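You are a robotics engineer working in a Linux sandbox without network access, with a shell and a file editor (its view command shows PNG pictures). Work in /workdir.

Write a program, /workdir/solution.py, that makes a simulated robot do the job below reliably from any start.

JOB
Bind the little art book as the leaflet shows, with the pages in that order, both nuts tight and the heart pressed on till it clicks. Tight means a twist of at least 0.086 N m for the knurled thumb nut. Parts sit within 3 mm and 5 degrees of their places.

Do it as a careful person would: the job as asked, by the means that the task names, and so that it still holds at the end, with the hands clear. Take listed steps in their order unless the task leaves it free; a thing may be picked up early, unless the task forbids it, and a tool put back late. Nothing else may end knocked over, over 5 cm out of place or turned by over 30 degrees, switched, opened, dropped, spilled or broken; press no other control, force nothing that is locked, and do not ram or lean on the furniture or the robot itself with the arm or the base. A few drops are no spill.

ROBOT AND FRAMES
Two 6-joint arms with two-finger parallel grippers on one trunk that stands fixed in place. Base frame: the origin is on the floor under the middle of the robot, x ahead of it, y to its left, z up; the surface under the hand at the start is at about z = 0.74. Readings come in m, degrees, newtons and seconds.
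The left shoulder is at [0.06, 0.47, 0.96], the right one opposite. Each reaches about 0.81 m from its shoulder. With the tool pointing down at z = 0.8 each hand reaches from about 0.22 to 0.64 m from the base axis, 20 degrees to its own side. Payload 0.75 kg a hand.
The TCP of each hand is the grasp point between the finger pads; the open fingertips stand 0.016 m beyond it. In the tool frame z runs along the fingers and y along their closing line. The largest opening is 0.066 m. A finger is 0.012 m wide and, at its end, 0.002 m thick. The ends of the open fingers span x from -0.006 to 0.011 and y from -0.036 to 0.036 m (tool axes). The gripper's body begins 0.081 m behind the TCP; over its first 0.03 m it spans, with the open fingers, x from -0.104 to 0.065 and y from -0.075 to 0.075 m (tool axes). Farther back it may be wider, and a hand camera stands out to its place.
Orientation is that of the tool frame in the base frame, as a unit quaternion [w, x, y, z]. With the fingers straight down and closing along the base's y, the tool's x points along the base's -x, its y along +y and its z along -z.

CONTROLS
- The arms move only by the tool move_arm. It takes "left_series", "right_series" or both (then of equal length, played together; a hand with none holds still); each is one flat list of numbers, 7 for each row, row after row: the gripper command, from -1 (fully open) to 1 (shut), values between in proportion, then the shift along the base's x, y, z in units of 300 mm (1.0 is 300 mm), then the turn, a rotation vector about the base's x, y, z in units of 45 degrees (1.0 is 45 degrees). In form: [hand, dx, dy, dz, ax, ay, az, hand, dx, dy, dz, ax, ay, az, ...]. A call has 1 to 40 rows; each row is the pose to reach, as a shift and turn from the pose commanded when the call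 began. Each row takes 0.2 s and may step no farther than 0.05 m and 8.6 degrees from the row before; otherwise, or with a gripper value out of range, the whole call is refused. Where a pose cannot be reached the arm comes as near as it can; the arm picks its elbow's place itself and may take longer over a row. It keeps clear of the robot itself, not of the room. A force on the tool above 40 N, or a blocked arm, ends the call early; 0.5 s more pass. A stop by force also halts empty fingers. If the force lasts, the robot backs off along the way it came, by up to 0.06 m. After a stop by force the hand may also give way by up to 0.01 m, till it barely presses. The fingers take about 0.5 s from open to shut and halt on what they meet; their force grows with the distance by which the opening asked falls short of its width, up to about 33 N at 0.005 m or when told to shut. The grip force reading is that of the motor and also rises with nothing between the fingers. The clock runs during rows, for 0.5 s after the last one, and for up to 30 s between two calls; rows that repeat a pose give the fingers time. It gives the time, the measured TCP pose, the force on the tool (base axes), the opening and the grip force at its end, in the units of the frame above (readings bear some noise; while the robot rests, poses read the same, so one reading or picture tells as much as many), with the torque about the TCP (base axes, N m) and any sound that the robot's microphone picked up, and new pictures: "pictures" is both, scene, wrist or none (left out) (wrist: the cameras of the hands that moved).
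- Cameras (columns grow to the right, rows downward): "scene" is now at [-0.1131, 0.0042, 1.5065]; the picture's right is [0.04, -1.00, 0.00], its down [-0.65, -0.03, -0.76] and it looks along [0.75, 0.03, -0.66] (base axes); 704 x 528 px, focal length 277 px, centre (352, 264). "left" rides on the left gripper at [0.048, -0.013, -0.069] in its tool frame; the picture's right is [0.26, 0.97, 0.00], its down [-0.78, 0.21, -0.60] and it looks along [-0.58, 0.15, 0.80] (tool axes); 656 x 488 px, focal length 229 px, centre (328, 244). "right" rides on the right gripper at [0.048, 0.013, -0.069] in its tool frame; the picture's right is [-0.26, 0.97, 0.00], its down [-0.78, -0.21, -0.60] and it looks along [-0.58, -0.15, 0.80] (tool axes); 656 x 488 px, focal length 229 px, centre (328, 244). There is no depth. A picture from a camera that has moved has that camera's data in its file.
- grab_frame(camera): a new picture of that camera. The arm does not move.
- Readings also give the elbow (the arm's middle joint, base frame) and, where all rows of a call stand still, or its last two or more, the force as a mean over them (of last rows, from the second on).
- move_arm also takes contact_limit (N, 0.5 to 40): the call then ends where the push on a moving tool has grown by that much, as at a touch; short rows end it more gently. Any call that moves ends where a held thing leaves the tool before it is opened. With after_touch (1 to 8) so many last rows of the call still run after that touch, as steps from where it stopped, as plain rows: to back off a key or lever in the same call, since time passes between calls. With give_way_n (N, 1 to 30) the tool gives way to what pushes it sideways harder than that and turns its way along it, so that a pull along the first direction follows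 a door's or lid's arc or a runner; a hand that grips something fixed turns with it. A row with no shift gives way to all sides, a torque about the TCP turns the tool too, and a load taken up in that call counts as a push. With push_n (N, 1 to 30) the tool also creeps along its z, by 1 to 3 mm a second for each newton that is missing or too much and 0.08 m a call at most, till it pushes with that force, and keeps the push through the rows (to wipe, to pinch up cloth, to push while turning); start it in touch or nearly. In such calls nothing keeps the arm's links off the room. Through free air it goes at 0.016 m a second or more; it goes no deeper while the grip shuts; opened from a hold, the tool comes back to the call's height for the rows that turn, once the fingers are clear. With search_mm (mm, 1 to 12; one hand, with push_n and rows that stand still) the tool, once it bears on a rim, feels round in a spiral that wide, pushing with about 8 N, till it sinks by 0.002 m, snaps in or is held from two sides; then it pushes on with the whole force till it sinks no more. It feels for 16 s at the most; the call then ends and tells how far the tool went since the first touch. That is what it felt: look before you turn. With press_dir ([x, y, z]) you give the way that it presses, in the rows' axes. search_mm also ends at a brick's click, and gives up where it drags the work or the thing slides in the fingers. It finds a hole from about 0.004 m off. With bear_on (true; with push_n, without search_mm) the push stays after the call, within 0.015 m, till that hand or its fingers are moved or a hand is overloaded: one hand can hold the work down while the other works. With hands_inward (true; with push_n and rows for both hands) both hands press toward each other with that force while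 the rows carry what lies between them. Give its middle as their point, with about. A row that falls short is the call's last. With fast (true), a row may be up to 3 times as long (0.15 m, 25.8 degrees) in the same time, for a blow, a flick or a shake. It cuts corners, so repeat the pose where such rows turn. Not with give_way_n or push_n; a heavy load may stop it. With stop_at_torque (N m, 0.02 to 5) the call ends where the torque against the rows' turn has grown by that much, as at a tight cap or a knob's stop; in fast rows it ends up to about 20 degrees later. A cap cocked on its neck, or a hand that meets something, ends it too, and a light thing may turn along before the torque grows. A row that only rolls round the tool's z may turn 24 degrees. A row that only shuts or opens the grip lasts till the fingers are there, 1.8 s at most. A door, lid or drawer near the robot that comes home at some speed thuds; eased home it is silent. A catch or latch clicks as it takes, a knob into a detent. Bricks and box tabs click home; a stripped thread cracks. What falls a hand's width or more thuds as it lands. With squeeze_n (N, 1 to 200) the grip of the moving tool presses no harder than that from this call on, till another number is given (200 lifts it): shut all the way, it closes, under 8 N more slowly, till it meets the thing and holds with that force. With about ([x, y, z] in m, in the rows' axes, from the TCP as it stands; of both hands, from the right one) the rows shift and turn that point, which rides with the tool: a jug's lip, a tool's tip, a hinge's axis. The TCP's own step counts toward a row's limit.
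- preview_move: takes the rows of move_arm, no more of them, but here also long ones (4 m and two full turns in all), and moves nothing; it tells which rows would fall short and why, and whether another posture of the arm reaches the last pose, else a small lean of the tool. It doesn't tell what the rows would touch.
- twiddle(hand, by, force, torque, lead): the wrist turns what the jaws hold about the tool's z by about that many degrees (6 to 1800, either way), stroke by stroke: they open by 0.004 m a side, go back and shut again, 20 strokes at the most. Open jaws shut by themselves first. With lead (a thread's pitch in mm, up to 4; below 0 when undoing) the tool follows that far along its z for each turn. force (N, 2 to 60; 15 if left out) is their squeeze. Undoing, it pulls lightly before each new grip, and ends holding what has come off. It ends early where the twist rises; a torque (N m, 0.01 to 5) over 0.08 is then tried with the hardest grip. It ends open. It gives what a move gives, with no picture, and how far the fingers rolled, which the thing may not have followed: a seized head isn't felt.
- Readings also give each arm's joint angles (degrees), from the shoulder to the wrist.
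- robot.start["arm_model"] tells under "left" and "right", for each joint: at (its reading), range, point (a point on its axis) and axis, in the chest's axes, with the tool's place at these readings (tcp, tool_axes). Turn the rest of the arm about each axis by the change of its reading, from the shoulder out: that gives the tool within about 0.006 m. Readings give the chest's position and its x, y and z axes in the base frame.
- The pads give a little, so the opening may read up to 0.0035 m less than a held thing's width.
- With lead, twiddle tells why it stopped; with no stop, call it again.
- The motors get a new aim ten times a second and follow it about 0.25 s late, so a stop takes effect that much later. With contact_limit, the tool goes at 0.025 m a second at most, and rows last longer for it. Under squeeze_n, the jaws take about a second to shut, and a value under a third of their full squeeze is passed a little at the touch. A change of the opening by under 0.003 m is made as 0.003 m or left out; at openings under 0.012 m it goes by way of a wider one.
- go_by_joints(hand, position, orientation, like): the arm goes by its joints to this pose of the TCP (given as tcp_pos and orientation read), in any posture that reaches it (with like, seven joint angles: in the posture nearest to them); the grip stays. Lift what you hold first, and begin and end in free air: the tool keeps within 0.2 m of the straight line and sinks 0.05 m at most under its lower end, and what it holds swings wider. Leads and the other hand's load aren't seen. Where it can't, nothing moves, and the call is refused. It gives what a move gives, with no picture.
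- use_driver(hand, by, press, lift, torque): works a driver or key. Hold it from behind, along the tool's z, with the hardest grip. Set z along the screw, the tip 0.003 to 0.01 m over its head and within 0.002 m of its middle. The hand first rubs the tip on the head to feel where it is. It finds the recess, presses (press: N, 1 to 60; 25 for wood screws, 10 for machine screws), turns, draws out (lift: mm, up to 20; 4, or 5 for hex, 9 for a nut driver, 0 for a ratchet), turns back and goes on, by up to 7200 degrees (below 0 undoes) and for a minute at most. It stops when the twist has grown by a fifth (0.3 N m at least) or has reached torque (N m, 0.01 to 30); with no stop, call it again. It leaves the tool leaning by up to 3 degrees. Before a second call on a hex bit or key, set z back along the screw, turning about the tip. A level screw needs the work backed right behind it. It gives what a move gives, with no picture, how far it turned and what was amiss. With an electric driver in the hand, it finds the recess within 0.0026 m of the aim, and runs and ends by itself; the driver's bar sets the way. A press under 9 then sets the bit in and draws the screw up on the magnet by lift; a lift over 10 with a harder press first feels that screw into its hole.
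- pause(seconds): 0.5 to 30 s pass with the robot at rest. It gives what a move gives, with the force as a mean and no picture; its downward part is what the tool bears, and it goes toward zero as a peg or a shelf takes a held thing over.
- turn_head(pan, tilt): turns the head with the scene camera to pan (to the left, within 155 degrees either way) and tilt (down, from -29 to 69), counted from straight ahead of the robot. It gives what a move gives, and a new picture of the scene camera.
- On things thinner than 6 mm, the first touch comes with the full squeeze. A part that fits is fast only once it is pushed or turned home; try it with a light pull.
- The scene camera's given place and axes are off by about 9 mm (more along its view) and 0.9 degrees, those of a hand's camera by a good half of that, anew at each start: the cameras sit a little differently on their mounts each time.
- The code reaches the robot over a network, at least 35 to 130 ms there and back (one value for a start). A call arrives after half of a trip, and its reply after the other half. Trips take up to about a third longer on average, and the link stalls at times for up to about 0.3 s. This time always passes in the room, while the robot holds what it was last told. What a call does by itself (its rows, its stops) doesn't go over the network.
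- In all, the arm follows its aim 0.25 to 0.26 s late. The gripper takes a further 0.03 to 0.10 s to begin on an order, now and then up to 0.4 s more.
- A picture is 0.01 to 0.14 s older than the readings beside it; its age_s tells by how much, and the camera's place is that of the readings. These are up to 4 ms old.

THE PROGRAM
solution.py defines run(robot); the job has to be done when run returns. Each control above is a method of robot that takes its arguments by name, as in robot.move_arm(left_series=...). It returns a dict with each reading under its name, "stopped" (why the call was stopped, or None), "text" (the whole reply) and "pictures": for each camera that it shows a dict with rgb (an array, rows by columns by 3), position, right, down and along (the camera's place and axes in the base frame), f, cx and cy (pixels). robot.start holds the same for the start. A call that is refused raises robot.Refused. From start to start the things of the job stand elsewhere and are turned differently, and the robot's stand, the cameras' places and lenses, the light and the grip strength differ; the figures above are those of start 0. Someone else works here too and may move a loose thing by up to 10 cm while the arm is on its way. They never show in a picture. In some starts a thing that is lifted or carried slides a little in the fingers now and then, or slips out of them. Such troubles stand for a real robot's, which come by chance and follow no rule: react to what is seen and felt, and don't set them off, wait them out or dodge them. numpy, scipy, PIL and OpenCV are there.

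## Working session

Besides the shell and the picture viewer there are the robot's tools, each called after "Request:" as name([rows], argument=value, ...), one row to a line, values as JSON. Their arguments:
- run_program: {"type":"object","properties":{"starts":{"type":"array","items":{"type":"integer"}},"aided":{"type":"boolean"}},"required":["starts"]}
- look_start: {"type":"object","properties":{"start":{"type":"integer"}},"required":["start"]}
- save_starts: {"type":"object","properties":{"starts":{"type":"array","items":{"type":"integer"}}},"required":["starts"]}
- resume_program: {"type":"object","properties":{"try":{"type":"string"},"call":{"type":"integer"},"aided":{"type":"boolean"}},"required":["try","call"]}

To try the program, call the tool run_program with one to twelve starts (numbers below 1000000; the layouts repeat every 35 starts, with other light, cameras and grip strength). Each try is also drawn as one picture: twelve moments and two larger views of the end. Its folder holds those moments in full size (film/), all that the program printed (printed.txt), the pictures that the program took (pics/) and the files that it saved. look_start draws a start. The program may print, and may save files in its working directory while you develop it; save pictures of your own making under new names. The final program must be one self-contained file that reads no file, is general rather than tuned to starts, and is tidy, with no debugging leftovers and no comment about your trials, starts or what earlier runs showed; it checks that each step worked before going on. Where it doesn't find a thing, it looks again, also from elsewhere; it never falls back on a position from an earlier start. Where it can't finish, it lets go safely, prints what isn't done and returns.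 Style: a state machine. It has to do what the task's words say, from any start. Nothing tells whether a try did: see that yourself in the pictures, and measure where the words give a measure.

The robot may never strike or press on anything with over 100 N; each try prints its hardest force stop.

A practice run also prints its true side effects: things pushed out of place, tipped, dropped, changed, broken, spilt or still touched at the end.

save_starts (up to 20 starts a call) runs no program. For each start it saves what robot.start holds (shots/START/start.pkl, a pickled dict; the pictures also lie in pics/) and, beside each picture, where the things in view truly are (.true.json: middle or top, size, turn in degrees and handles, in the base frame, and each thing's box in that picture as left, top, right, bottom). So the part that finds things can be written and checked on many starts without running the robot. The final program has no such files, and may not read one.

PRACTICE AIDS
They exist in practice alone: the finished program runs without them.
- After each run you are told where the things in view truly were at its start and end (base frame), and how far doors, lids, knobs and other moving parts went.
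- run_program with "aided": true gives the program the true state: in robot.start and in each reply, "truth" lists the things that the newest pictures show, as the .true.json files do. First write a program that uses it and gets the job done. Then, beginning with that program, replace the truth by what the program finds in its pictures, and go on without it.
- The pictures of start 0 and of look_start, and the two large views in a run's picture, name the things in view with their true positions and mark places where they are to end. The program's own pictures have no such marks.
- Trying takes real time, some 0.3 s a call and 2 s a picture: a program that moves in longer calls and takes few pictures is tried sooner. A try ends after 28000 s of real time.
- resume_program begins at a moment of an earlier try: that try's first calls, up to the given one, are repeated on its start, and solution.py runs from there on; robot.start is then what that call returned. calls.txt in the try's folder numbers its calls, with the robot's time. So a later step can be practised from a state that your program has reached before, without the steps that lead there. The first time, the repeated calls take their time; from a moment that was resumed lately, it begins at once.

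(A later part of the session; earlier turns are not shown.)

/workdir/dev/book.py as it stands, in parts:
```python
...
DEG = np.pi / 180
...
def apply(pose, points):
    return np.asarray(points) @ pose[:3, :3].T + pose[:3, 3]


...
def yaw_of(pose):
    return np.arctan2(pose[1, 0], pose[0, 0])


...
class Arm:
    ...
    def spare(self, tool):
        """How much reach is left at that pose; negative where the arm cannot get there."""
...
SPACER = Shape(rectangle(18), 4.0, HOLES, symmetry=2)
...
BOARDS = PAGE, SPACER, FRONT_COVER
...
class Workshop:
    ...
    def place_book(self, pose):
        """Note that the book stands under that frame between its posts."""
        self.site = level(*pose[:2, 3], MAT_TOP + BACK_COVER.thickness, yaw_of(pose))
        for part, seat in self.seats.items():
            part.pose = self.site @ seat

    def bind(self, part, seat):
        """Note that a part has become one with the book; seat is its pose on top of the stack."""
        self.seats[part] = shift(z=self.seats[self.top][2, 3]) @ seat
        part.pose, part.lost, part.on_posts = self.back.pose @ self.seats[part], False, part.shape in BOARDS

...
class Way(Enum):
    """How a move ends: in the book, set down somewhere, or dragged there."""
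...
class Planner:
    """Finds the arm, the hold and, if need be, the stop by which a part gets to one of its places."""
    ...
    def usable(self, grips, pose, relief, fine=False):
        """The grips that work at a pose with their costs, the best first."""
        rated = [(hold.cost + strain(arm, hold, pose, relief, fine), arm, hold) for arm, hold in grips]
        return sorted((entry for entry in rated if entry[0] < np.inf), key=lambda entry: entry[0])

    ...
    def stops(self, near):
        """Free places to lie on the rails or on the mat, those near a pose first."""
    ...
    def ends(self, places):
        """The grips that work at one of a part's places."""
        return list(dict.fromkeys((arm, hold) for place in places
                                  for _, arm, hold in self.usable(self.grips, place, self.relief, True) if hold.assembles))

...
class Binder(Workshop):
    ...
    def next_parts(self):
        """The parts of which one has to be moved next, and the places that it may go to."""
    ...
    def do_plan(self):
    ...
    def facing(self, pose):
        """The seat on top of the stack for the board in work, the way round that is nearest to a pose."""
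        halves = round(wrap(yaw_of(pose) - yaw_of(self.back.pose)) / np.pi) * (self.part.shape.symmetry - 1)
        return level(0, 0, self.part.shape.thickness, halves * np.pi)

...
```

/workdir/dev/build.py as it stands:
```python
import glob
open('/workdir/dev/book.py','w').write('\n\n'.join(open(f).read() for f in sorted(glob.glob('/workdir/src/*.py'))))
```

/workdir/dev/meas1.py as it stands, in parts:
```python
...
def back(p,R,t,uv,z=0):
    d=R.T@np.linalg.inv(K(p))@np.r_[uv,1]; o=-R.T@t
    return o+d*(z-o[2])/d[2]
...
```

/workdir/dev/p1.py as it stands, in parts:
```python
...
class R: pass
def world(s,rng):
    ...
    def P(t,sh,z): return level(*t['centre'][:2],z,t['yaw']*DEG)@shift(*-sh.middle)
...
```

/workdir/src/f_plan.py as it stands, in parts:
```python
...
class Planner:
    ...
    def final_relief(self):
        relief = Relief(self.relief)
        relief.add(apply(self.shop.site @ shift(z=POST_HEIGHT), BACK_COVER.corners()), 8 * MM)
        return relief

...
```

```bash
cd /workdir; sed -i 's/BACK_COVER.corners())/self.shop.back.corners())/' src/f_plan.py; python3 dev/build.py; cd dev; timeout 550 python3 p1.py 0 100 200 300 400 18 118 218 > /tmp/p1a.txt 2>&1 & cd /workdir/dev; timeout 550 python3 p1.py 8 108 208 6 106 104 117 119 115 116 111 112 | sed 's/bl:.*fr:/.. fr:/'; wait; sed 's/bl:.*fr:/.. fr:/' /tmp/p1a.txt
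```

```text
8 [350. 105.] ba:l15 .. fr:l30 nu:l-0 nu:l-0 he:l-0 [] 0 10s
108 [350. 105.] nu:l-0> ba:l15 .. fr:l30 nu:l-0 nu:l-0 he:l-0 [] 0 11s
208 [350. 105.] ba:l15 .. fr:l30 nu:l-0 nu:l-15> nu:l-0 he:l-0 [] 0 13s
6 [357.  50.] nu:l-0> ba:l-0 .. fr:r40 nu:l-0 nu:l30> nu:l-0(37) he:l-0> he:l-0 [] 0 11s
106 [357.  50.] nu:l-0> ba:l-0 .. fr:r40 nu:l-0 nu:l40> nu:l-0(37) he:l5> he:l-0 [] 0 12s
104 [359. 335.] ba:l-0 .. fr:l20 nu:l-0 nu:l-0 he:l10 [] 0 10s
117 [344. 284.] ba:l-0 .. fr:l25 nu:l-0 nu:l-0 he:l-0 [] 0 10s
119 [376. 255.] ba:l-0 .. fr:l30 nu:l-0 nu:l-0 he:l-0 [] 0 12s
115 [330. 103.] he:l-0> ba:l-0 .. fr:r25(46) nu:l-0 nu:l-0 he:l-0 [] 0 16s
116 [286. 134.] he:l-0> ba:l-0 .. fr:l20 nu:l-0 nu:l-0 he:l-0 [] 0 14s
111 [270.  77.] ba:l-0 .. fr:r20 nu:l-0 nu:l-0 he:l20> he:l-0 [] 0 9s
112 [342. -55.] ba:l15> ba:r-0 .. fr:r20 nu:r-0(48) nu:r-0> nu:r-0 he:r15 [] 0 11s
0 [448. 141.] nu:l30> ba:l30 .. fr:l30 nu:l-0 nu:l-0> nu:l-0(44) he:r-45> he:l-0 [] 0 17s
100 [419. 104.] ba:l30 bl:l20 sp:r25D10/66 ['No hand can take the spacer where it lies.'] 17 9s
200 [418. 140.] ba:l30 bl:l20 sp:r25D10/66 ['No hand can take the spacer where it lies.'] 17 8s
300 [418. 140.] ba:l30 bl:l20 sp:r25D10/66 ['No hand can take the spacer where it lies.'] 17 8s
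400 [418. 140.] nu:l-0> ba:l30 bl:l20 sp:r25D10/66 ['No hand can take the spacer where it lies.'] 17 10s
18 [464. 267.] ba:l-0 .. fr:l25 nu:l-0 nu:l-0 he:l-0 [] 0 11s
118 [404. 265.] ba:l-0 .. fr:l25 nu:l-0 nu:l-0 he:l-0 [] 0 11s
218 [449. 266.] ba:l-0 .. fr:l25 nu:l-0 nu:l-0 he:l-0 [] 0 11s
```

```bash
cd /workdir/dev; cat > a_.py <<'E'
from p1 import *
import book; book.log=lambda *a:None
w=world(0,np.random.default_rng(200))
for k in range(2):
    w.do_plan()
    m=w.move; p=m.part
    if m.way is not Way.BIND or p is w.back: p.pose=m.target
    elif p.shape in BOARDS: w.place_book(w.back.pose); w.bind(p,w.facing(m.target))
print([(p.middle*1000).round() for p in (*w.nuts,w.heart)])
parts,places=w.next_parts(); P=Planner(w,parts[0]); ends=P.ends(places)
print(len(P.starts),len(ends))
for st in list(P.stops(places[0])):
    c=apply(st,SPACER.middle)
    if c[0]<.47 and c[1]<.1:
        print((c*1000).round(),round(yaw_of(st)/DEG),len(P.usable(ends,st,P.relief)),len(P.usable([(a,h) for c,a,h in P.starts],st,P.relief)), 'spare', round(1000*max(a.spare(st@h.tool) for a,h in ends)),round(1000*max(a.spare(st@h.tool) for c,a,h in P.starts)))
E
timeout 300 python3 a_.py
```

```text
[array([393.,  28., 758.]), array([548., 104., 758.]), array([491.,  46., 756.])]
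72 44
```

```bash
cd /workdir && ls && wc -l src/*.py && cat solution.py && cat dev/drive.py && cat dev/show.sh
```

```text
dev
old
pics
runs
shots
solution.py
src
start0
   416 src/a_core.py
   131 src/b_parts.py
   313 src/c_vision.py
    45 src/d_room.py
   316 src/e_work.py
   232 src/f_plan.py
   595 src/g_job.py
  2048 total
import sys; sys.path.insert(0,'/workdir/dev')
from drive import *
def run(robot): drive(robot)
"""dev only: runs the state machine with checkpoints, so that resume_program can go on from one."""
import sys; sys.path.insert(0,'/workdir/dev')
import book, pickle, traceback, os, io, time
from book import *
from harness import Recorder
SH={k:getattr(book,k) for k in('PAGE','SPACER','FRONT_COVER','BACK_COVER','NUT','HEART')}
class Pk(pickle.Pickler):
    def persistent_id(s,o):
        if isinstance(o,Recorder): return 'robot'
        if isinstance(o,Shape): return [k for k,v in SH.items() if v is o][0]
        if isinstance(o,Relief): return ('relief',__import__('zlib').compress(o.heights.tobytes(),1))
        if isinstance(o,State): return ('state',o.name)
def loads(b,robot):
    class U(pickle.Unpickler):
        def persistent_load(s,k):
            if k=='robot': return robot
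            if k[0]=='state': return State[k[1]]
            if k[0]=='relief':
                r=Relief(); r.heights=np.frombuffer(__import__('zlib').decompress(k[1]),np.float32).reshape(r.heights.shape).copy(); return r
            return SH[k]
    return U(io.BytesIO(b)).load()
def dumps(o):
    f=io.BytesIO(); Pk(f).dump(o); return f.getvalue()
def checkpoint(run,call,robot=None,state=None):
    return loads([b for n,s,b in pickle.load(open(f'/workdir/runs/{run}/ck.pkl','rb')) if n==call and state in(None,s)][-1],robot)
def drive(robot,resume=None,stop=lambda job,state:False,after=None,before=None):
    robot=Recorder(robot); base=0; cks=[]; t0=time.time()
    if resume:
        base=resume[1]; job,state=checkpoint(*resume[:2],robot,*resume[2:])
        for k,v in Binder(robot).__dict__.items(): job.__dict__.setdefault(k,v)
    else: job,state=Binder(robot),State.SURVEY
    try:
        if before: state=before(job,state) or state
        while state is not State.DONE and not stop(job,state):
            state=job.step(state)
            n=base+len(robot.log)-1; cks.append((n,state.name,dumps((job,state)))); log('@',n,state.name,int(time.time()-t0))
        if after: after(job)
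    except Exception:
        log(traceback.format_exc()); print(traceback.format_exc()[-300:])
    finally:
        open('base','w').write(str(base)); robot.save(); pickle.dump(cks,open('ck.pkl','wb'))
#!/bin/bash
# show.sh run [extra pattern to drop]
grep -v "  home \|examine\|lifted\|seen\|sunk\|gripped${2:+\|$2}" /workdir/runs/$1*/notes.txt | cut -c1-${W:-150}
```

```bash
cd /workdir && cat src/a_core.py src/b_parts.py
```

```text
"""Bind the art book: stack pages, spacers and front cover on the posts, screw on the nuts, press on the heart."""

import contextlib
import functools
import itertools
from dataclasses import dataclass, replace
from enum import Enum, auto

import cv2
import numpy as np
from scipy.ndimage import gaussian_filter1d, map_coordinates
from scipy.spatial.transform import Rotation

np.set_printoptions(linewidth=200, suppress=True)  #DEV
MM = 0.001
DEG = np.pi / 180


def log(*a):  #DEV
    with open("notes.txt", "a") as f:  #DEV
        print(*[np.round(x, 2) if isinstance(x, (np.ndarray, float, np.floating)) else x for x in a], file=f)  #DEV


class Setback(Exception):
    """A step has not worked; the state machine decides how to go on."""


# ---------------------------------------------------------------------------------------------
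# Poses, as 4 x 4 matrices
# ---------------------------------------------------------------------------------------------

def shift(x=0.0, y=0.0, z=0.0):
    pose = np.eye(4)
    pose[:3, 3] = x, y, z
    return pose


def turn(axis, angle):
    i, j = {"x": (1, 2), "y": (2, 0), "z": (0, 1)}[axis]
    pose = np.eye(4)
    pose[i, i] = pose[j, j] = np.cos(angle)
    pose[j, i], pose[i, j] = np.sin(angle), -np.sin(angle)
    return pose


def rigid(position, rotation):
    pose = shift(*position)
    pose[:3, :3] = rotation
    return pose


def nudge(step):
    """The pose for a shift (step[:3]) and a rotation vector (step[3:])."""
    return rigid(step[:3], cv2.Rodrigues(np.array(step[3:], float))[0])


def inverse(pose):
    return rigid(-pose[:3, 3] @ pose[:3, :3], pose[:3, :3].T)


def apply(pose, points):
    return np.asarray(points) @ pose[:3, :3].T + pose[:3, 3]


def gap(start, end):
    """Shift and rotation vector from one pose to another, in the axes that both are given in."""
    rotation = Rotation.from_matrix(end[:3, :3] @ start[:3, :3].T)
    return np.r_[end[:3, 3] - start[:3, 3], rotation.as_rotvec()]


def moved(pose, step):
    """The pose after a step as gap gives it."""
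    return rigid(pose[:3, 3] + step[:3], nudge(step)[:3, :3] @ pose[:3, :3])


def level(x, y, z, yaw):
    return shift(x, y, z) @ turn("z", yaw)


def yaw_of(pose):
    return np.arctan2(pose[1, 0], pose[0, 0])


def levelled(pose):
    return level(*pose[:3, 3], yaw_of(pose))


def wrap(angle):
    return (angle + np.pi) % (2 * np.pi) - np.pi


def distance(a, b):
    """Distance of two poses as seen from above."""
    return np.hypot(*(a[:2, 3] - b[:2, 3]))


def pointing(yaw, lean=0.0):
    """A tool that points down. At yaw 0 its camera is on the robot's side; a lean about the
    closing line takes the wrist toward the camera's side."""
    return turn("z", yaw) @ turn("y", np.pi - lean)


# ---------------------------------------------------------------------------------------------
# The arms
# ---------------------------------------------------------------------------------------------

UPPER_ARM = np.array([0.06, 0.0, 0.3])
FOREARM, HAND = 0.3, 0.1998
WRIST_REACH = 0.595
FULL_OPENING, ROLL_RANGE = 0.066, 158 * DEG
FINGERTIP, PAD_WIDTH = np.array([3.4, 0.0, 16.3]) * MM, 13 * MM
LINK_MASSES = 0.8, 0.7, 0.9
# A joint trails its aim by sag + sense * friction; both grow with the joint's load (deg, deg / N m).
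SAG = np.array([[0, -0.146, 0.457, 0.016, 0, 0], [0, -0.139, -0.3, -0.67, -0.24, 0]]) * DEG
COMPLIANCE = np.array([1.2, 0.22, 0.27, 1.0, 0.35, 7.0]) * DEG
FRICTION = np.array([[0.18, 0.104, 0.2, 0.05, 0.05, 0.3], [0, 0.081, 0.053, 0.34, 0.39, 0]]) * DEG


def pose_read(reply, side):
    w, x, y, z = reply[side + "_orientation"]
    return rigid(reply[side + "_tcp_pos"], Rotation.from_quat([x, y, z, w]).as_matrix())


def camera_given(picture):
    axes = np.array([picture["right"], picture["down"], picture["along"]]).T
    return rigid(picture["position"], Rotation.from_matrix(axes).as_matrix())


class Arm:
    """One arm: its kinematics, the flaws of its readings, and moves that make up for friction."""

    # The flaws are what the readings do not show: joint zeros, the shoulder's pose, the camera's mount.
    spread = np.r_[[3 * DEG] * 6, [6 * MM] * 3, [0.5 * DEG] * 3, [5 * MM] * 3, [0.5 * DEG] * 3]

    def __init__(self, robot, side):
        self.robot, self.side = robot, side
        self.sign = 1 if side == "left" else -1
        model = robot.start["arm_model"][side]
        self.shoulder = np.round(np.add(robot.start["chest position"], model["point"][1]), 3)
        self.limits = np.delete(model["range"], 2, axis=0).T * DEG
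        self.mount = rigid(
            np.array([47.8, -12.7 * self.sign, -69.4]) * MM,
            Rotation.from_matrix([[0.2559 * self.sign, -0.7756, -0.5772],
                                  [0.9667, 0.2053 * self.sign, 0.1528 * self.sign],
                                  [0.0, -0.5969, 0.8022]]).as_matrix())
        self.flaws = np.zeros(18)
        self.grip, self.clicks = -1.0, 0
        self.extra_lag = {1: np.zeros(6), -1: np.zeros(6)}
        self.note(robot.start)
        self.lose_aim()

    # Kinematics

    def chain(self, q):
        """The frames of the six joints for the ideal arm; the last one is the tool's."""
        base = shift(*self.shoulder) @ turn("z", -self.sign * q[0])
        upper = base @ turn("y", q[1])
        elbow = upper @ shift(*UPPER_ARM) @ turn("y", q[2])
        fore = elbow @ shift(z=FOREARM) @ turn("z", -self.sign * q[3])
        wrist = fore @ turn("y", q[4])
        return base, upper, elbow, fore, wrist, wrist @ shift(z=HAND) @ turn("z", -self.sign * q[5])

    def ideal_joints(self, tool):
        wrist = tool[:3, 3] - HAND * tool[:3, 2] - self.shoulder
        span, upper = np.linalg.norm(wrist), np.linalg.norm(UPPER_ARM)
        kink = np.arctan2(UPPER_ARM[0], UPPER_ARM[2])
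        bend = np.arccos(np.clip((span**2 - upper**2 - FOREARM**2) / (2 * upper * FOREARM), -1, 1))
        pan = np.arctan2(wrist[1], wrist[0])
        lift = (np.arccos(wrist[2] / span) - kink
                - np.arctan2(FOREARM * np.sin(bend), upper + FOREARM * np.cos(bend)))
        rest = (turn("z", pan) @ turn("y", lift + bend + kink))[:3, :3].T @ tool[:3, :3]
        return np.array([-self.sign * pan, lift, bend + kink,
                         -self.sign * np.arctan2(rest[1, 2], rest[0, 2]),
                         np.arccos(np.clip(rest[2, 2], -1, 1)),
                         -self.sign * np.arctan2(rest[2, 1], -rest[2, 0])])

    def footing(self, flaws):
        return shift(*self.shoulder) @ nudge(flaws[6:12]) @ shift(*-self.shoulder)

    def tool_at(self, q, flaws=None):
        """Where the tool truly is when the joints read q."""
        flaws = self.flaws if flaws is None else flaws
        return self.footing(flaws) @ self.chain(q + flaws[:6])[-1]

    def camera_in_tool(self):
        return moved(self.mount, self.flaws[12:])

    def camera_at(self, q, flaws):
        return self.tool_at(q, flaws) @ moved(self.mount, flaws[12:])

    def joints_for(self, tool):
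        """The joint readings that truly put the tool there."""
        return self.ideal_joints(inverse(self.footing(self.flaws)) @ tool) - self.flaws[:6]

    def spare(self, tool):
        """How much reach is left at that pose; negative where the arm cannot get there."""
        q = self.joints_for(tool)
        margins = np.minimum(q - self.limits[0], self.limits[1] - q)
        if np.delete(margins, 1).min() < 4 * DEG:
            return -1.0
        wrist = apply(inverse(self.footing(self.flaws)) @ tool, [0, 0, -HAND])
        return min(WRIST_REACH - np.linalg.norm(wrist - self.shoulder),
                   WRIST_REACH - np.linalg.norm(self.chain(q)[3][:3, 3] - self.shoulder) + 6 * MM,
                   0.3 * (margins[1] - 0.7 * DEG), 0.2 * (q[4] - 9 * DEG))

    def outward(self, tool):
        """The level direction from the shoulder to the wrist."""
        way = (apply(tool, [0, 0, -HAND]) - self.shoulder) * [1, 1, 0]
        return way / np.linalg.norm(way)

    def drawn_in(self, tool):
        """That pose, moved toward the shoulder if it lies a little out of reach."""
        return shift(*self.outward(tool) * 1.3 * np.clip(self.spare(tool), -0.1, 0)) @ tool

    @property
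    def tool(self):
        return self.tool_at(self.joints)

    def torques(self, frames, point, weight):
        """What a weight at a point does about each joint's axis."""
        axes = [frame[:3, 1] if k in (1, 2, 4) else -self.sign * frame[:3, 2] for k, frame in enumerate(frames)]
        return (axes * np.cross(point - np.array(frames)[:, :3, 3], [0, 0, -weight])).sum(1)

    def lag(self, q, sense):
        """How far each joint's aim has to lie beyond q while the joint runs in that sense."""
        frames = self.chain(q)
        _, shoulder, elbow, wrist, *_ = (frame[:3, 3] for frame in frames)
        centres = (shoulder + elbow) / 2, (elbow + wrist) / 2, apply(frames[4], [0, 0, 0.08])
        load = sum(self.torques(frames, centre, 9.81 * mass) * (np.arange(6) < joints)
                   for mass, centre, joints in zip(LINK_MASSES, centres, (2, 3, 5)))
        extra = ((1 + sense) * self.extra_lag[1] + (1 - sense) * self.extra_lag[-1]) / 2
        return SAG[0] + SAG[1] * load + sense * (FRICTION[0] + FRICTION[1] * abs(load)) + extra

    # Moves

    def note(self, reply):
        """Take in a reply. Joint angles and tool pose are both rounded, so they are fitted together."""
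        self.reply = reply
        q = np.delete(reply[self.side + "_joint angles"], 2) * DEG
        here, rounding = self.chain(q)[-1], np.array([0.1 * MM] * 3 + [0.115 * DEG] * 3)
        slopes = np.array([gap(here, self.chain(q + 1e-4 * unit)[-1]) / 1e-4 / rounding for unit in np.eye(6)]).T
        miss = gap(here, pose_read(reply, self.side)) / rounding
        self.joints = q + np.linalg.solve(slopes.T @ slopes + np.eye(6) / (0.1 * DEG) ** 2, slopes.T @ miss)
        self.opening = reply[self.side + "_grip_width"]
        self.force = np.array(reply[self.side + "_force"])  #DEV
        self.clicks += "click" in reply["text"].lower()
        if [l for l in reply["text"].split("\n") if "sound" in l.lower() or "click" in l or "thud" in l]:  #DEV
            log("  SOUND", [l for l in reply["text"].split("\n") if not l.startswith(("left", "right", "chest", "head", "t:"))], [k for k in reply if not k.startswith(("left", "right"))])  #DEV
        return reply

    def lose_aim(self):
        """Rows count from the motors' last aim. After a stop it can only be estimated."""
        self.sense, self.preload, self.aim_known = np.zeros(6), 0.0, False
        self.aim = self.chain(self.joints + self.lag(self.joints, self.sense))[-1]

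    def take_aim(self):
        """Give the arm an absolute aim at its present place, so that later rows have a known origin."""
        self.lose_aim()
        self.aim_known = True
        x, y, z, w = Rotation.from_matrix(self.aim[:3, :3]).as_quat().tolist()
        self.note(self.robot.go_by_joints(hand=self.side, position=self.aim[:3, 3].tolist(), orientation=[w, x, y, z]))

    def play(self, aims, **options):
        """Play aims (poses of the ideal arm) as rows. Returns whether they ran without a stop on torque."""
        for first in range(0, len(aims), 40):
            rows = []
            for aim in aims[first:first + 40]:
                step = gap(self.aim, aim) / ([0.3] * 3 + [45 * DEG] * 3)
                rows += [float(self.grip), *np.round(step, 7).tolist()]
            self.note(self.robot.move_arm(**{self.side + "_series": rows}, **options))
            self.aim = aim
            stopped = self.reply["stopped"] or "out of reach" in self.reply["text"] and "out of reach"
            if stopped:
                log("   STOPPED", stopped, [line for line in self.reply["text"].split("\n") if "reach" in line])  #DEV
                self.lose_aim()
                if "torque grew" in stopped:
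                    return False
                raise Setback("a move was cut short: " + stopped)
        return True

    def line(self, start, end, shares):
        """Poses on the straight way between two others; the tool turns as the joints take it."""
        first, last = self.joints_for(start), self.joints_for(end)
        return [rigid(start[:3, 3] + share * (end - start)[:3, 3], self.tool_at(first + share * (last - first))[:3, :3])
                for share in shares]

    def glide(self, *goals, speed=0.12):
        """Take the tool along straight lines through true poses; good to a millimetre or two."""
        aims, here, self.preload = [self.aim], self.tool, 0.0
        q = start = last = self.joints
        for goal in goals:
            way, change = (goal - here)[:3, 3], self.joints_for(goal) - self.joints_for(here)
            rows = int(max(np.linalg.norm(way) / (0.2 * speed), abs(change).max() / (6 * DEG))) + 2
            for pose in self.line(here, goal, (1 - np.cos(np.linspace(0, np.pi, rows + 1)[1:])) / 2):
                q = self.joints_for(pose)
                running = abs(q - last) > 0.05 * DEG
                self.sense, last = np.where(running, np.sign(q - last), self.sense), np.where(running, q, last)
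                origin = aims[-1]
                step = gap(origin, self.chain(q + self.lag(q, self.sense))[-1])
                pieces = int(max(np.linalg.norm(step[:3]) / 0.045, np.linalg.norm(step[3:]) / (8 * DEG))) + 1
                aims += [moved(origin, step * (k + 1) / pieces) for k in range(pieces)]
            here = goal
        self.play(aims[1:])
        miss = np.clip(q - self.joints, -0.4 * DEG, 0.4 * DEG) * (abs(q - start) > 0.5 * DEG)
        for sense, extra in self.extra_lag.items():
            extra += 0.15 * miss * (self.sense == sense)

    def rise(self, height):
        self.glide(self.drawn_in(shift(z=height) @ self.tool), speed=0.07)

    def creep(self, step):
        """Shift the aim without turning it. The motors follow that far more finely than a turn,
        provided that the joints already run in that sense."""
        ideal = self.chain(self.joints)[-1]
        probes = [self.ideal_joints(shift(*unit * MM) @ ideal) for unit in np.eye(3)]
        slopes = np.array([self.tool_at(q)[:3, 3] - self.tool[:3, 3] for q in probes]).T / MM
        before = self.joints
        self.play([shift(*np.linalg.solve(slopes, step)) @ self.aim])
        self.sense = np.where(abs(self.joints - before) > 0.15 * DEG, np.sign(self.joints - before), self.sense)

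    def approach(self, tool):
        """Axes (outward, sideways, up) for coming down to a pose, and how steep the way has to be
        for the shoulder and the forearm's roll to run as they will in a descent after it."""
        outward = self.outward(tool)
        axes = np.array([outward, np.cross([0, 0, 1], outward), [0, 0, 1]])
        above = shift(*np.array([2, 0, 20]) * MM @ axes) @ tool
        out, side, up = (self.joints_for(above) - self.joints_for(shift(*-axis * MM) @ above) for axis in axes)
        axes[1] *= 1 if side[3] * up[3] > 0 else -1
        return axes, np.clip(1.3 * out[1] / max(-up[1], 1e-5), 1.5, 30)

    def home_in(self, goal, held, tolerance, tries=3):
        """Bring the frame `held` (given in the tool) onto goal. It comes down from one side, so that
        no joint has to reverse on the way or in a descent after it. Returns the sideways miss."""
        tool = goal @ inverse(held)
        axes, steepness = self.approach(tool)
        slant = np.array([min(1, 4 / steepness), 0.8, min(4, steepness)]) * MM
        for left in reversed(range(tries)):
            self.glide(*(shift(*(lead * slant + [0, 0, rise * MM]) @ axes) @ tool for lead, rise in ((6.5, 11), (3, 7))),
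                       speed=0.06)
            if left and abs(gap(self.tool @ held, goal)[5]) > tolerance / (50 * MM):
                continue
            for lead, rise in (1.5, 4.5), (0.7, 2.5), (0.35, 1), *[(0.25, -0.25 * min(4, steepness))] * 2:
                miss = axes @ gap(self.tool @ held, goal)[:3]
                step = np.minimum(miss + lead * slant + [0, 0, rise * MM], 0)
                step[0] = max(step[0], step[2] / steepness)
                log("      home", lead, miss * 1000)  #DEV
                if step[2] < -0.6 * MM:
                    self.creep(step @ axes)
            miss = np.hypot(*gap(self.tool @ held, goal)[:2])
            log("    homed", self.side, round(steepness, 1), axes @ gap(self.tool @ held, goal)[:3] * 1000, gap(self.tool @ held, goal)[3:] / DEG)  #DEV
            if miss < tolerance:
                break
        return miss

    def sink(self, depth, stride=5 * MM):
        """Go straight down by depth, or till something bears the hand. Returns what is left of the way."""
        goal = self.tool[2, 3] - depth
        while (left := self.tool[2, 3] - goal) > 0.5 * MM and self.preload < 3 * MM:
            step = min(left, stride)
            self.creep([0, 0, -step])
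            self.preload = max(0.0, self.preload + step - left + self.tool[2, 3] - goal)
        return self.tool[2, 3] - goal

    def ease(self):
        """Take back a push, so that the hand stays where it is when it lets go."""
        if self.preload > 1.5 * MM:
            self.creep([0, 0, self.preload])
        self.preload = 0.0

    def wiggle(self, angle):
        """Roll the wrist to and fro, all else staying as it is."""
        height = self.tool[2, 3]
        self.play([self.aim @ turn("z", share * angle) for share in (1, 1, 0, -1, -1, 0, 1, 1, 0, -1, -1, 0)])
        self.preload = min(2 * MM, max(0.0, self.preload + self.tool[2, 3] - height))

    def bear_down(self, force, depth=0.0):
        """Push straight down with about that force on what the tool rests on, or will within depth."""
        q = self.joints_for(shift(z=-depth) @ self.tool)
        frames = self.chain(q + self.flaws[:6])
        self.sense, self.preload = np.zeros(6), 0.0
        q += self.lag(q, self.sense) + COMPLIANCE * self.torques(frames, frames[-1][:3, 3], force)
        step = gap(self.aim, self.chain(q)[-1])
        rows = int(np.linalg.norm(step[:3]) / (3 * MM)) + 1
        self.play([moved(self.aim, step * (k + 1) / rows) for k in range(rows)])

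    @property
    def twist(self):
        """The torque against screwing in, with the wrist's own friction."""
        return -np.dot(self.reply[self.side + "_ft_torque"], pose_read(self.reply, self.side)[:3, 2])

    def wound_back(self, tool):
        """That pose with the wrist rolled back as far as it goes, ready to screw something in."""
        return tool @ turn("z", self.sign * self.joints_for(tool)[5] - ROLL_RANGE)

    @property
    def roll_left(self):
        return ROLL_RANGE + self.sign * self.joints[5]

    def roll(self, angle, step, **options):
        """Roll the wrist as for screwing in. Returns whether it ran without a stop on torque."""
        rolls = np.linspace(0, angle, int(angle / step) + 2)[1:]
        return self.play([self.aim @ turn("z", roll) for roll in rolls], **options)

    def set_opening(self, opening):
        self.grip = float(np.clip(1 - 2 * opening / FULL_OPENING, -1, 1))
        self.play([self.aim] * 2)

    def squeeze(self, force):
        self.grip = 1.0
        self.play([self.aim] * 2, squeeze_n=force)

    def grips(self, width):
        return self.grip == 1 and -4 * MM < self.opening - width < 2.5 * MM

    def release(self):
        self.set_opening(self.opening + 14 * MM)
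# ---------------------------------------------------------------------------------------------
# The parts
# ---------------------------------------------------------------------------------------------

TABLE_TOP, MAT_TOP, RAIL_TOP = 0.74, 0.746, 0.753
POSTS = np.array([[-36.0, 0.0, 0.0], [36.0, 0.0, 0.0]]) * MM
PAGE_ORDER = "blue", "purple", "pink", "orange", "yellow", "green", "red"

# Colours and their shades as multiples of the mat's grey, and how much their brightness varies.
PALETTE = {
    "blue": (0.78, 1.27, 1.92, 0.3), "purple": (1.04, 0.62, 1.36, 0.3), "pink": (2.22, 1.13, 1.59, 0.3),
    "orange": (2.01, 1.11, 0.48, 0.3), "yellow": (2.2, 1.89, 0.61, 0.25), "green": (0.74, 1.3, 0.68, 0.3),
    "red": (1.74, 0.53, 0.48, 0.3), "white": (2.15, 2.08, 1.93, 0.25), "dark": (0.55, 0.55, 0.56, 0.2),
    "crimson": (1.8, 0.4, 0.78, 0.3), "deep crimson": (0.65, 0.1, 0.24, 0.35), "pale pink": (1.95, 1.45, 1.65, 0.25),
    "brass": (1.3, 0.97, 0.29, 0.3), "dull brass": (0.48, 0.34, 0.07, 0.4), "bright brass": (2.4, 2.2, 1.2, 0.12),
    "umber": (0.2, 0.13, 0.04, 0.3),
    "mat": (1.0, 1.0, 1.0, 0.2), "wood": (1.62, 1.33, 0.93, 0.25), "black": (0.2, 0.2, 0.2, 0.3),
}


def circle(x, radius, corners):
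    angles = np.linspace(0, 2 * np.pi, corners, endpoint=False)
    return np.c_[x + radius * np.cos(angles), radius * np.sin(angles)]


class Shape:
    """A flat part, from the outlines of its top face in mm; its frame lies in that face.
    A board is seen by its top face, a chunky part by its whole silhouette."""

    def __init__(self, rim, thickness, holes=(), symmetry=1, chunky=False):
        self.thickness, self.symmetry, self.chunky = thickness * MM, symmetry, chunky
        self.outlines = [np.array(rim) * MM] + [hole[::-1] * MM for hole in holes]
        self.middle = np.r_[(self.outlines[0].min(0) + self.outlines[0].max(0)) / 2, 0]
        self.size = np.ptp(self.outlines[0], axis=0)
        points, tangents = [], []
        for outline in self.outlines:
            for start, side in zip(outline, np.roll(outline, -1, axis=0) - outline):
                count = int(np.linalg.norm(side) / (4.5 * MM)) + 1
                points += [np.r_[start + side * (k + 0.5) / count, 0] for k in range(count)]
                tangents += [np.r_[side / np.linalg.norm(side), 0]] * count
        self.points, self.tangents = np.array(points), np.array(tangents)

    def contour(self, eye):
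        """Points of the outline as seen from eye, their tangents, and the depth of the side face below them."""
        if not self.chunky:
            return self.points, self.tangents, self.thickness
        facing = (np.cross(self.tangents, [0, 0, 1]) * (eye - self.points)).sum(1) > 0
        return self.points - np.outer(facing, [0, 0, self.thickness]), self.tangents, 0.0


class Pins:
    """Upright round pins, with their tips in the plane of the frame."""

    def __init__(self, tips, radius, length):
        self.tips, self.radius, self.length = tips, radius, length

    def contour(self, eye):
        points, tangents = [], []
        for tip in self.tips:
            bearing = np.arctan2(*(tip - eye)[1::-1])
            for angle in np.linspace(-90, 90, 9) * DEG:
                rim = shift(*tip) @ turn("z", bearing + angle) @ shift(self.radius, 0, -0.4 * MM)
                points, tangents = points + [rim[:3, 3]], tangents + [rim[:3, 1]]
                for depth in np.linspace(0, self.length, 5)[1:] if abs(angle) > 89 * DEG else ():
                    points, tangents = points + [rim[:3, 3] - [0, 0, depth]], tangents + [[0, 0, -np.sign(angle)]]
        return np.array(points), np.array(tangents), 0.0


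def rectangle(width):
    """A board's rim. Its origin is between the two holes, with x along the spine and y toward it."""
    return [[-55, 9 - width], [55, 9 - width], [55, 9], [-55, 9]]


def heart_outline():
    t = -np.radians(np.r_[15:165:10, 180, 205:355:10])
    return np.c_[16 * np.sin(t) ** 3, 13 * np.cos(t) - 5 * np.cos(2 * t) - 2 * np.cos(3 * t) - np.cos(4 * t)] * 30 / 32


HOLES = circle(-36, 3.25, 8), circle(36, 3.25, 8)
PAGE = Shape(rectangle(58), 2.5, HOLES)
SPACER = Shape(rectangle(18), 4.0, HOLES, symmetry=2)
FRONT_COVER = Shape(rectangle(58), 4.0)
BACK_COVER = Shape(rectangle(58), 6.0, chunky=True)
NUT = Shape(circle(0, 10.4, 32), 11.5, symmetry=12, chunky=True)
HEART = Shape(heart_outline(), 10.5, chunky=True)
BOARDS = PAGE, SPACER, FRONT_COVER
POST_HEIGHT = 55 * MM
STUD = np.array([0.0, -28.0, 4.0]) * MM
HEART_SEAT = shift(*STUD[:2], HEART.thickness)


def lattice(xs, ys, zs):
    return np.array(list(itertools.product(xs, ys, zs)), float) * MM


ORNAMENTS = [lattice((20 * side, 50 * side), (-45, -15), [3]) for side in (-1, 1)]

# What tells a part from its likes and from itself turned round: points of it, their colours, and
# how well these have to match.
MARKS = {
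    PAGE: (lattice((-37, -35, 35, 37), (-1, 1), [0]), ("dark",), 0.15),
    SPACER: (lattice((-37, -35, 35, 37), (-1, 1), [0]), ("dark",), 0.05),
    FRONT_COVER: (lattice([*range(-48, -16, 3), *range(17, 49, 3)], (-31, -29, -27), [0]), ("white", "wood", "mat"), 0.3),
    BACK_COVER: (lattice((-36, 36), [0], range(15, 55, 2)), ("brass",), 0.2),
    NUT: (lattice((-8, -4, 4, 8), (-6, 6), (-2, -8)), ("brass",), 0.2),
    HEART: (lattice((-8, -4, 4, 8), (-2, 2, 6), [0]), ("crimson", "pink"), 0.3),
}


@dataclass(eq=False)
class Part:
    """A part and where it was last seen; it is lost while that is in doubt."""
    name: str
    shape: Shape
    colours: tuple
    pose: np.ndarray = None
    lost: bool = True
    on_posts: bool = False

    @property
    def middle(self):
        return apply(self.pose, self.shape.middle)

    def corners(self):
        """The corners of the body in its own frame."""
        return np.array([[x, y, z] for x, y in self.shape.outlines[0] for z in (0, -self.shape.thickness)])

    def underside(self):
        """Points all over the part's bottom face, in its own frame."""
        rim = self.shape.points - self.shape.middle
        return np.concatenate([rim, rim / 2]) + self.shape.middle - [0, 0, self.shape.thickness]
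```

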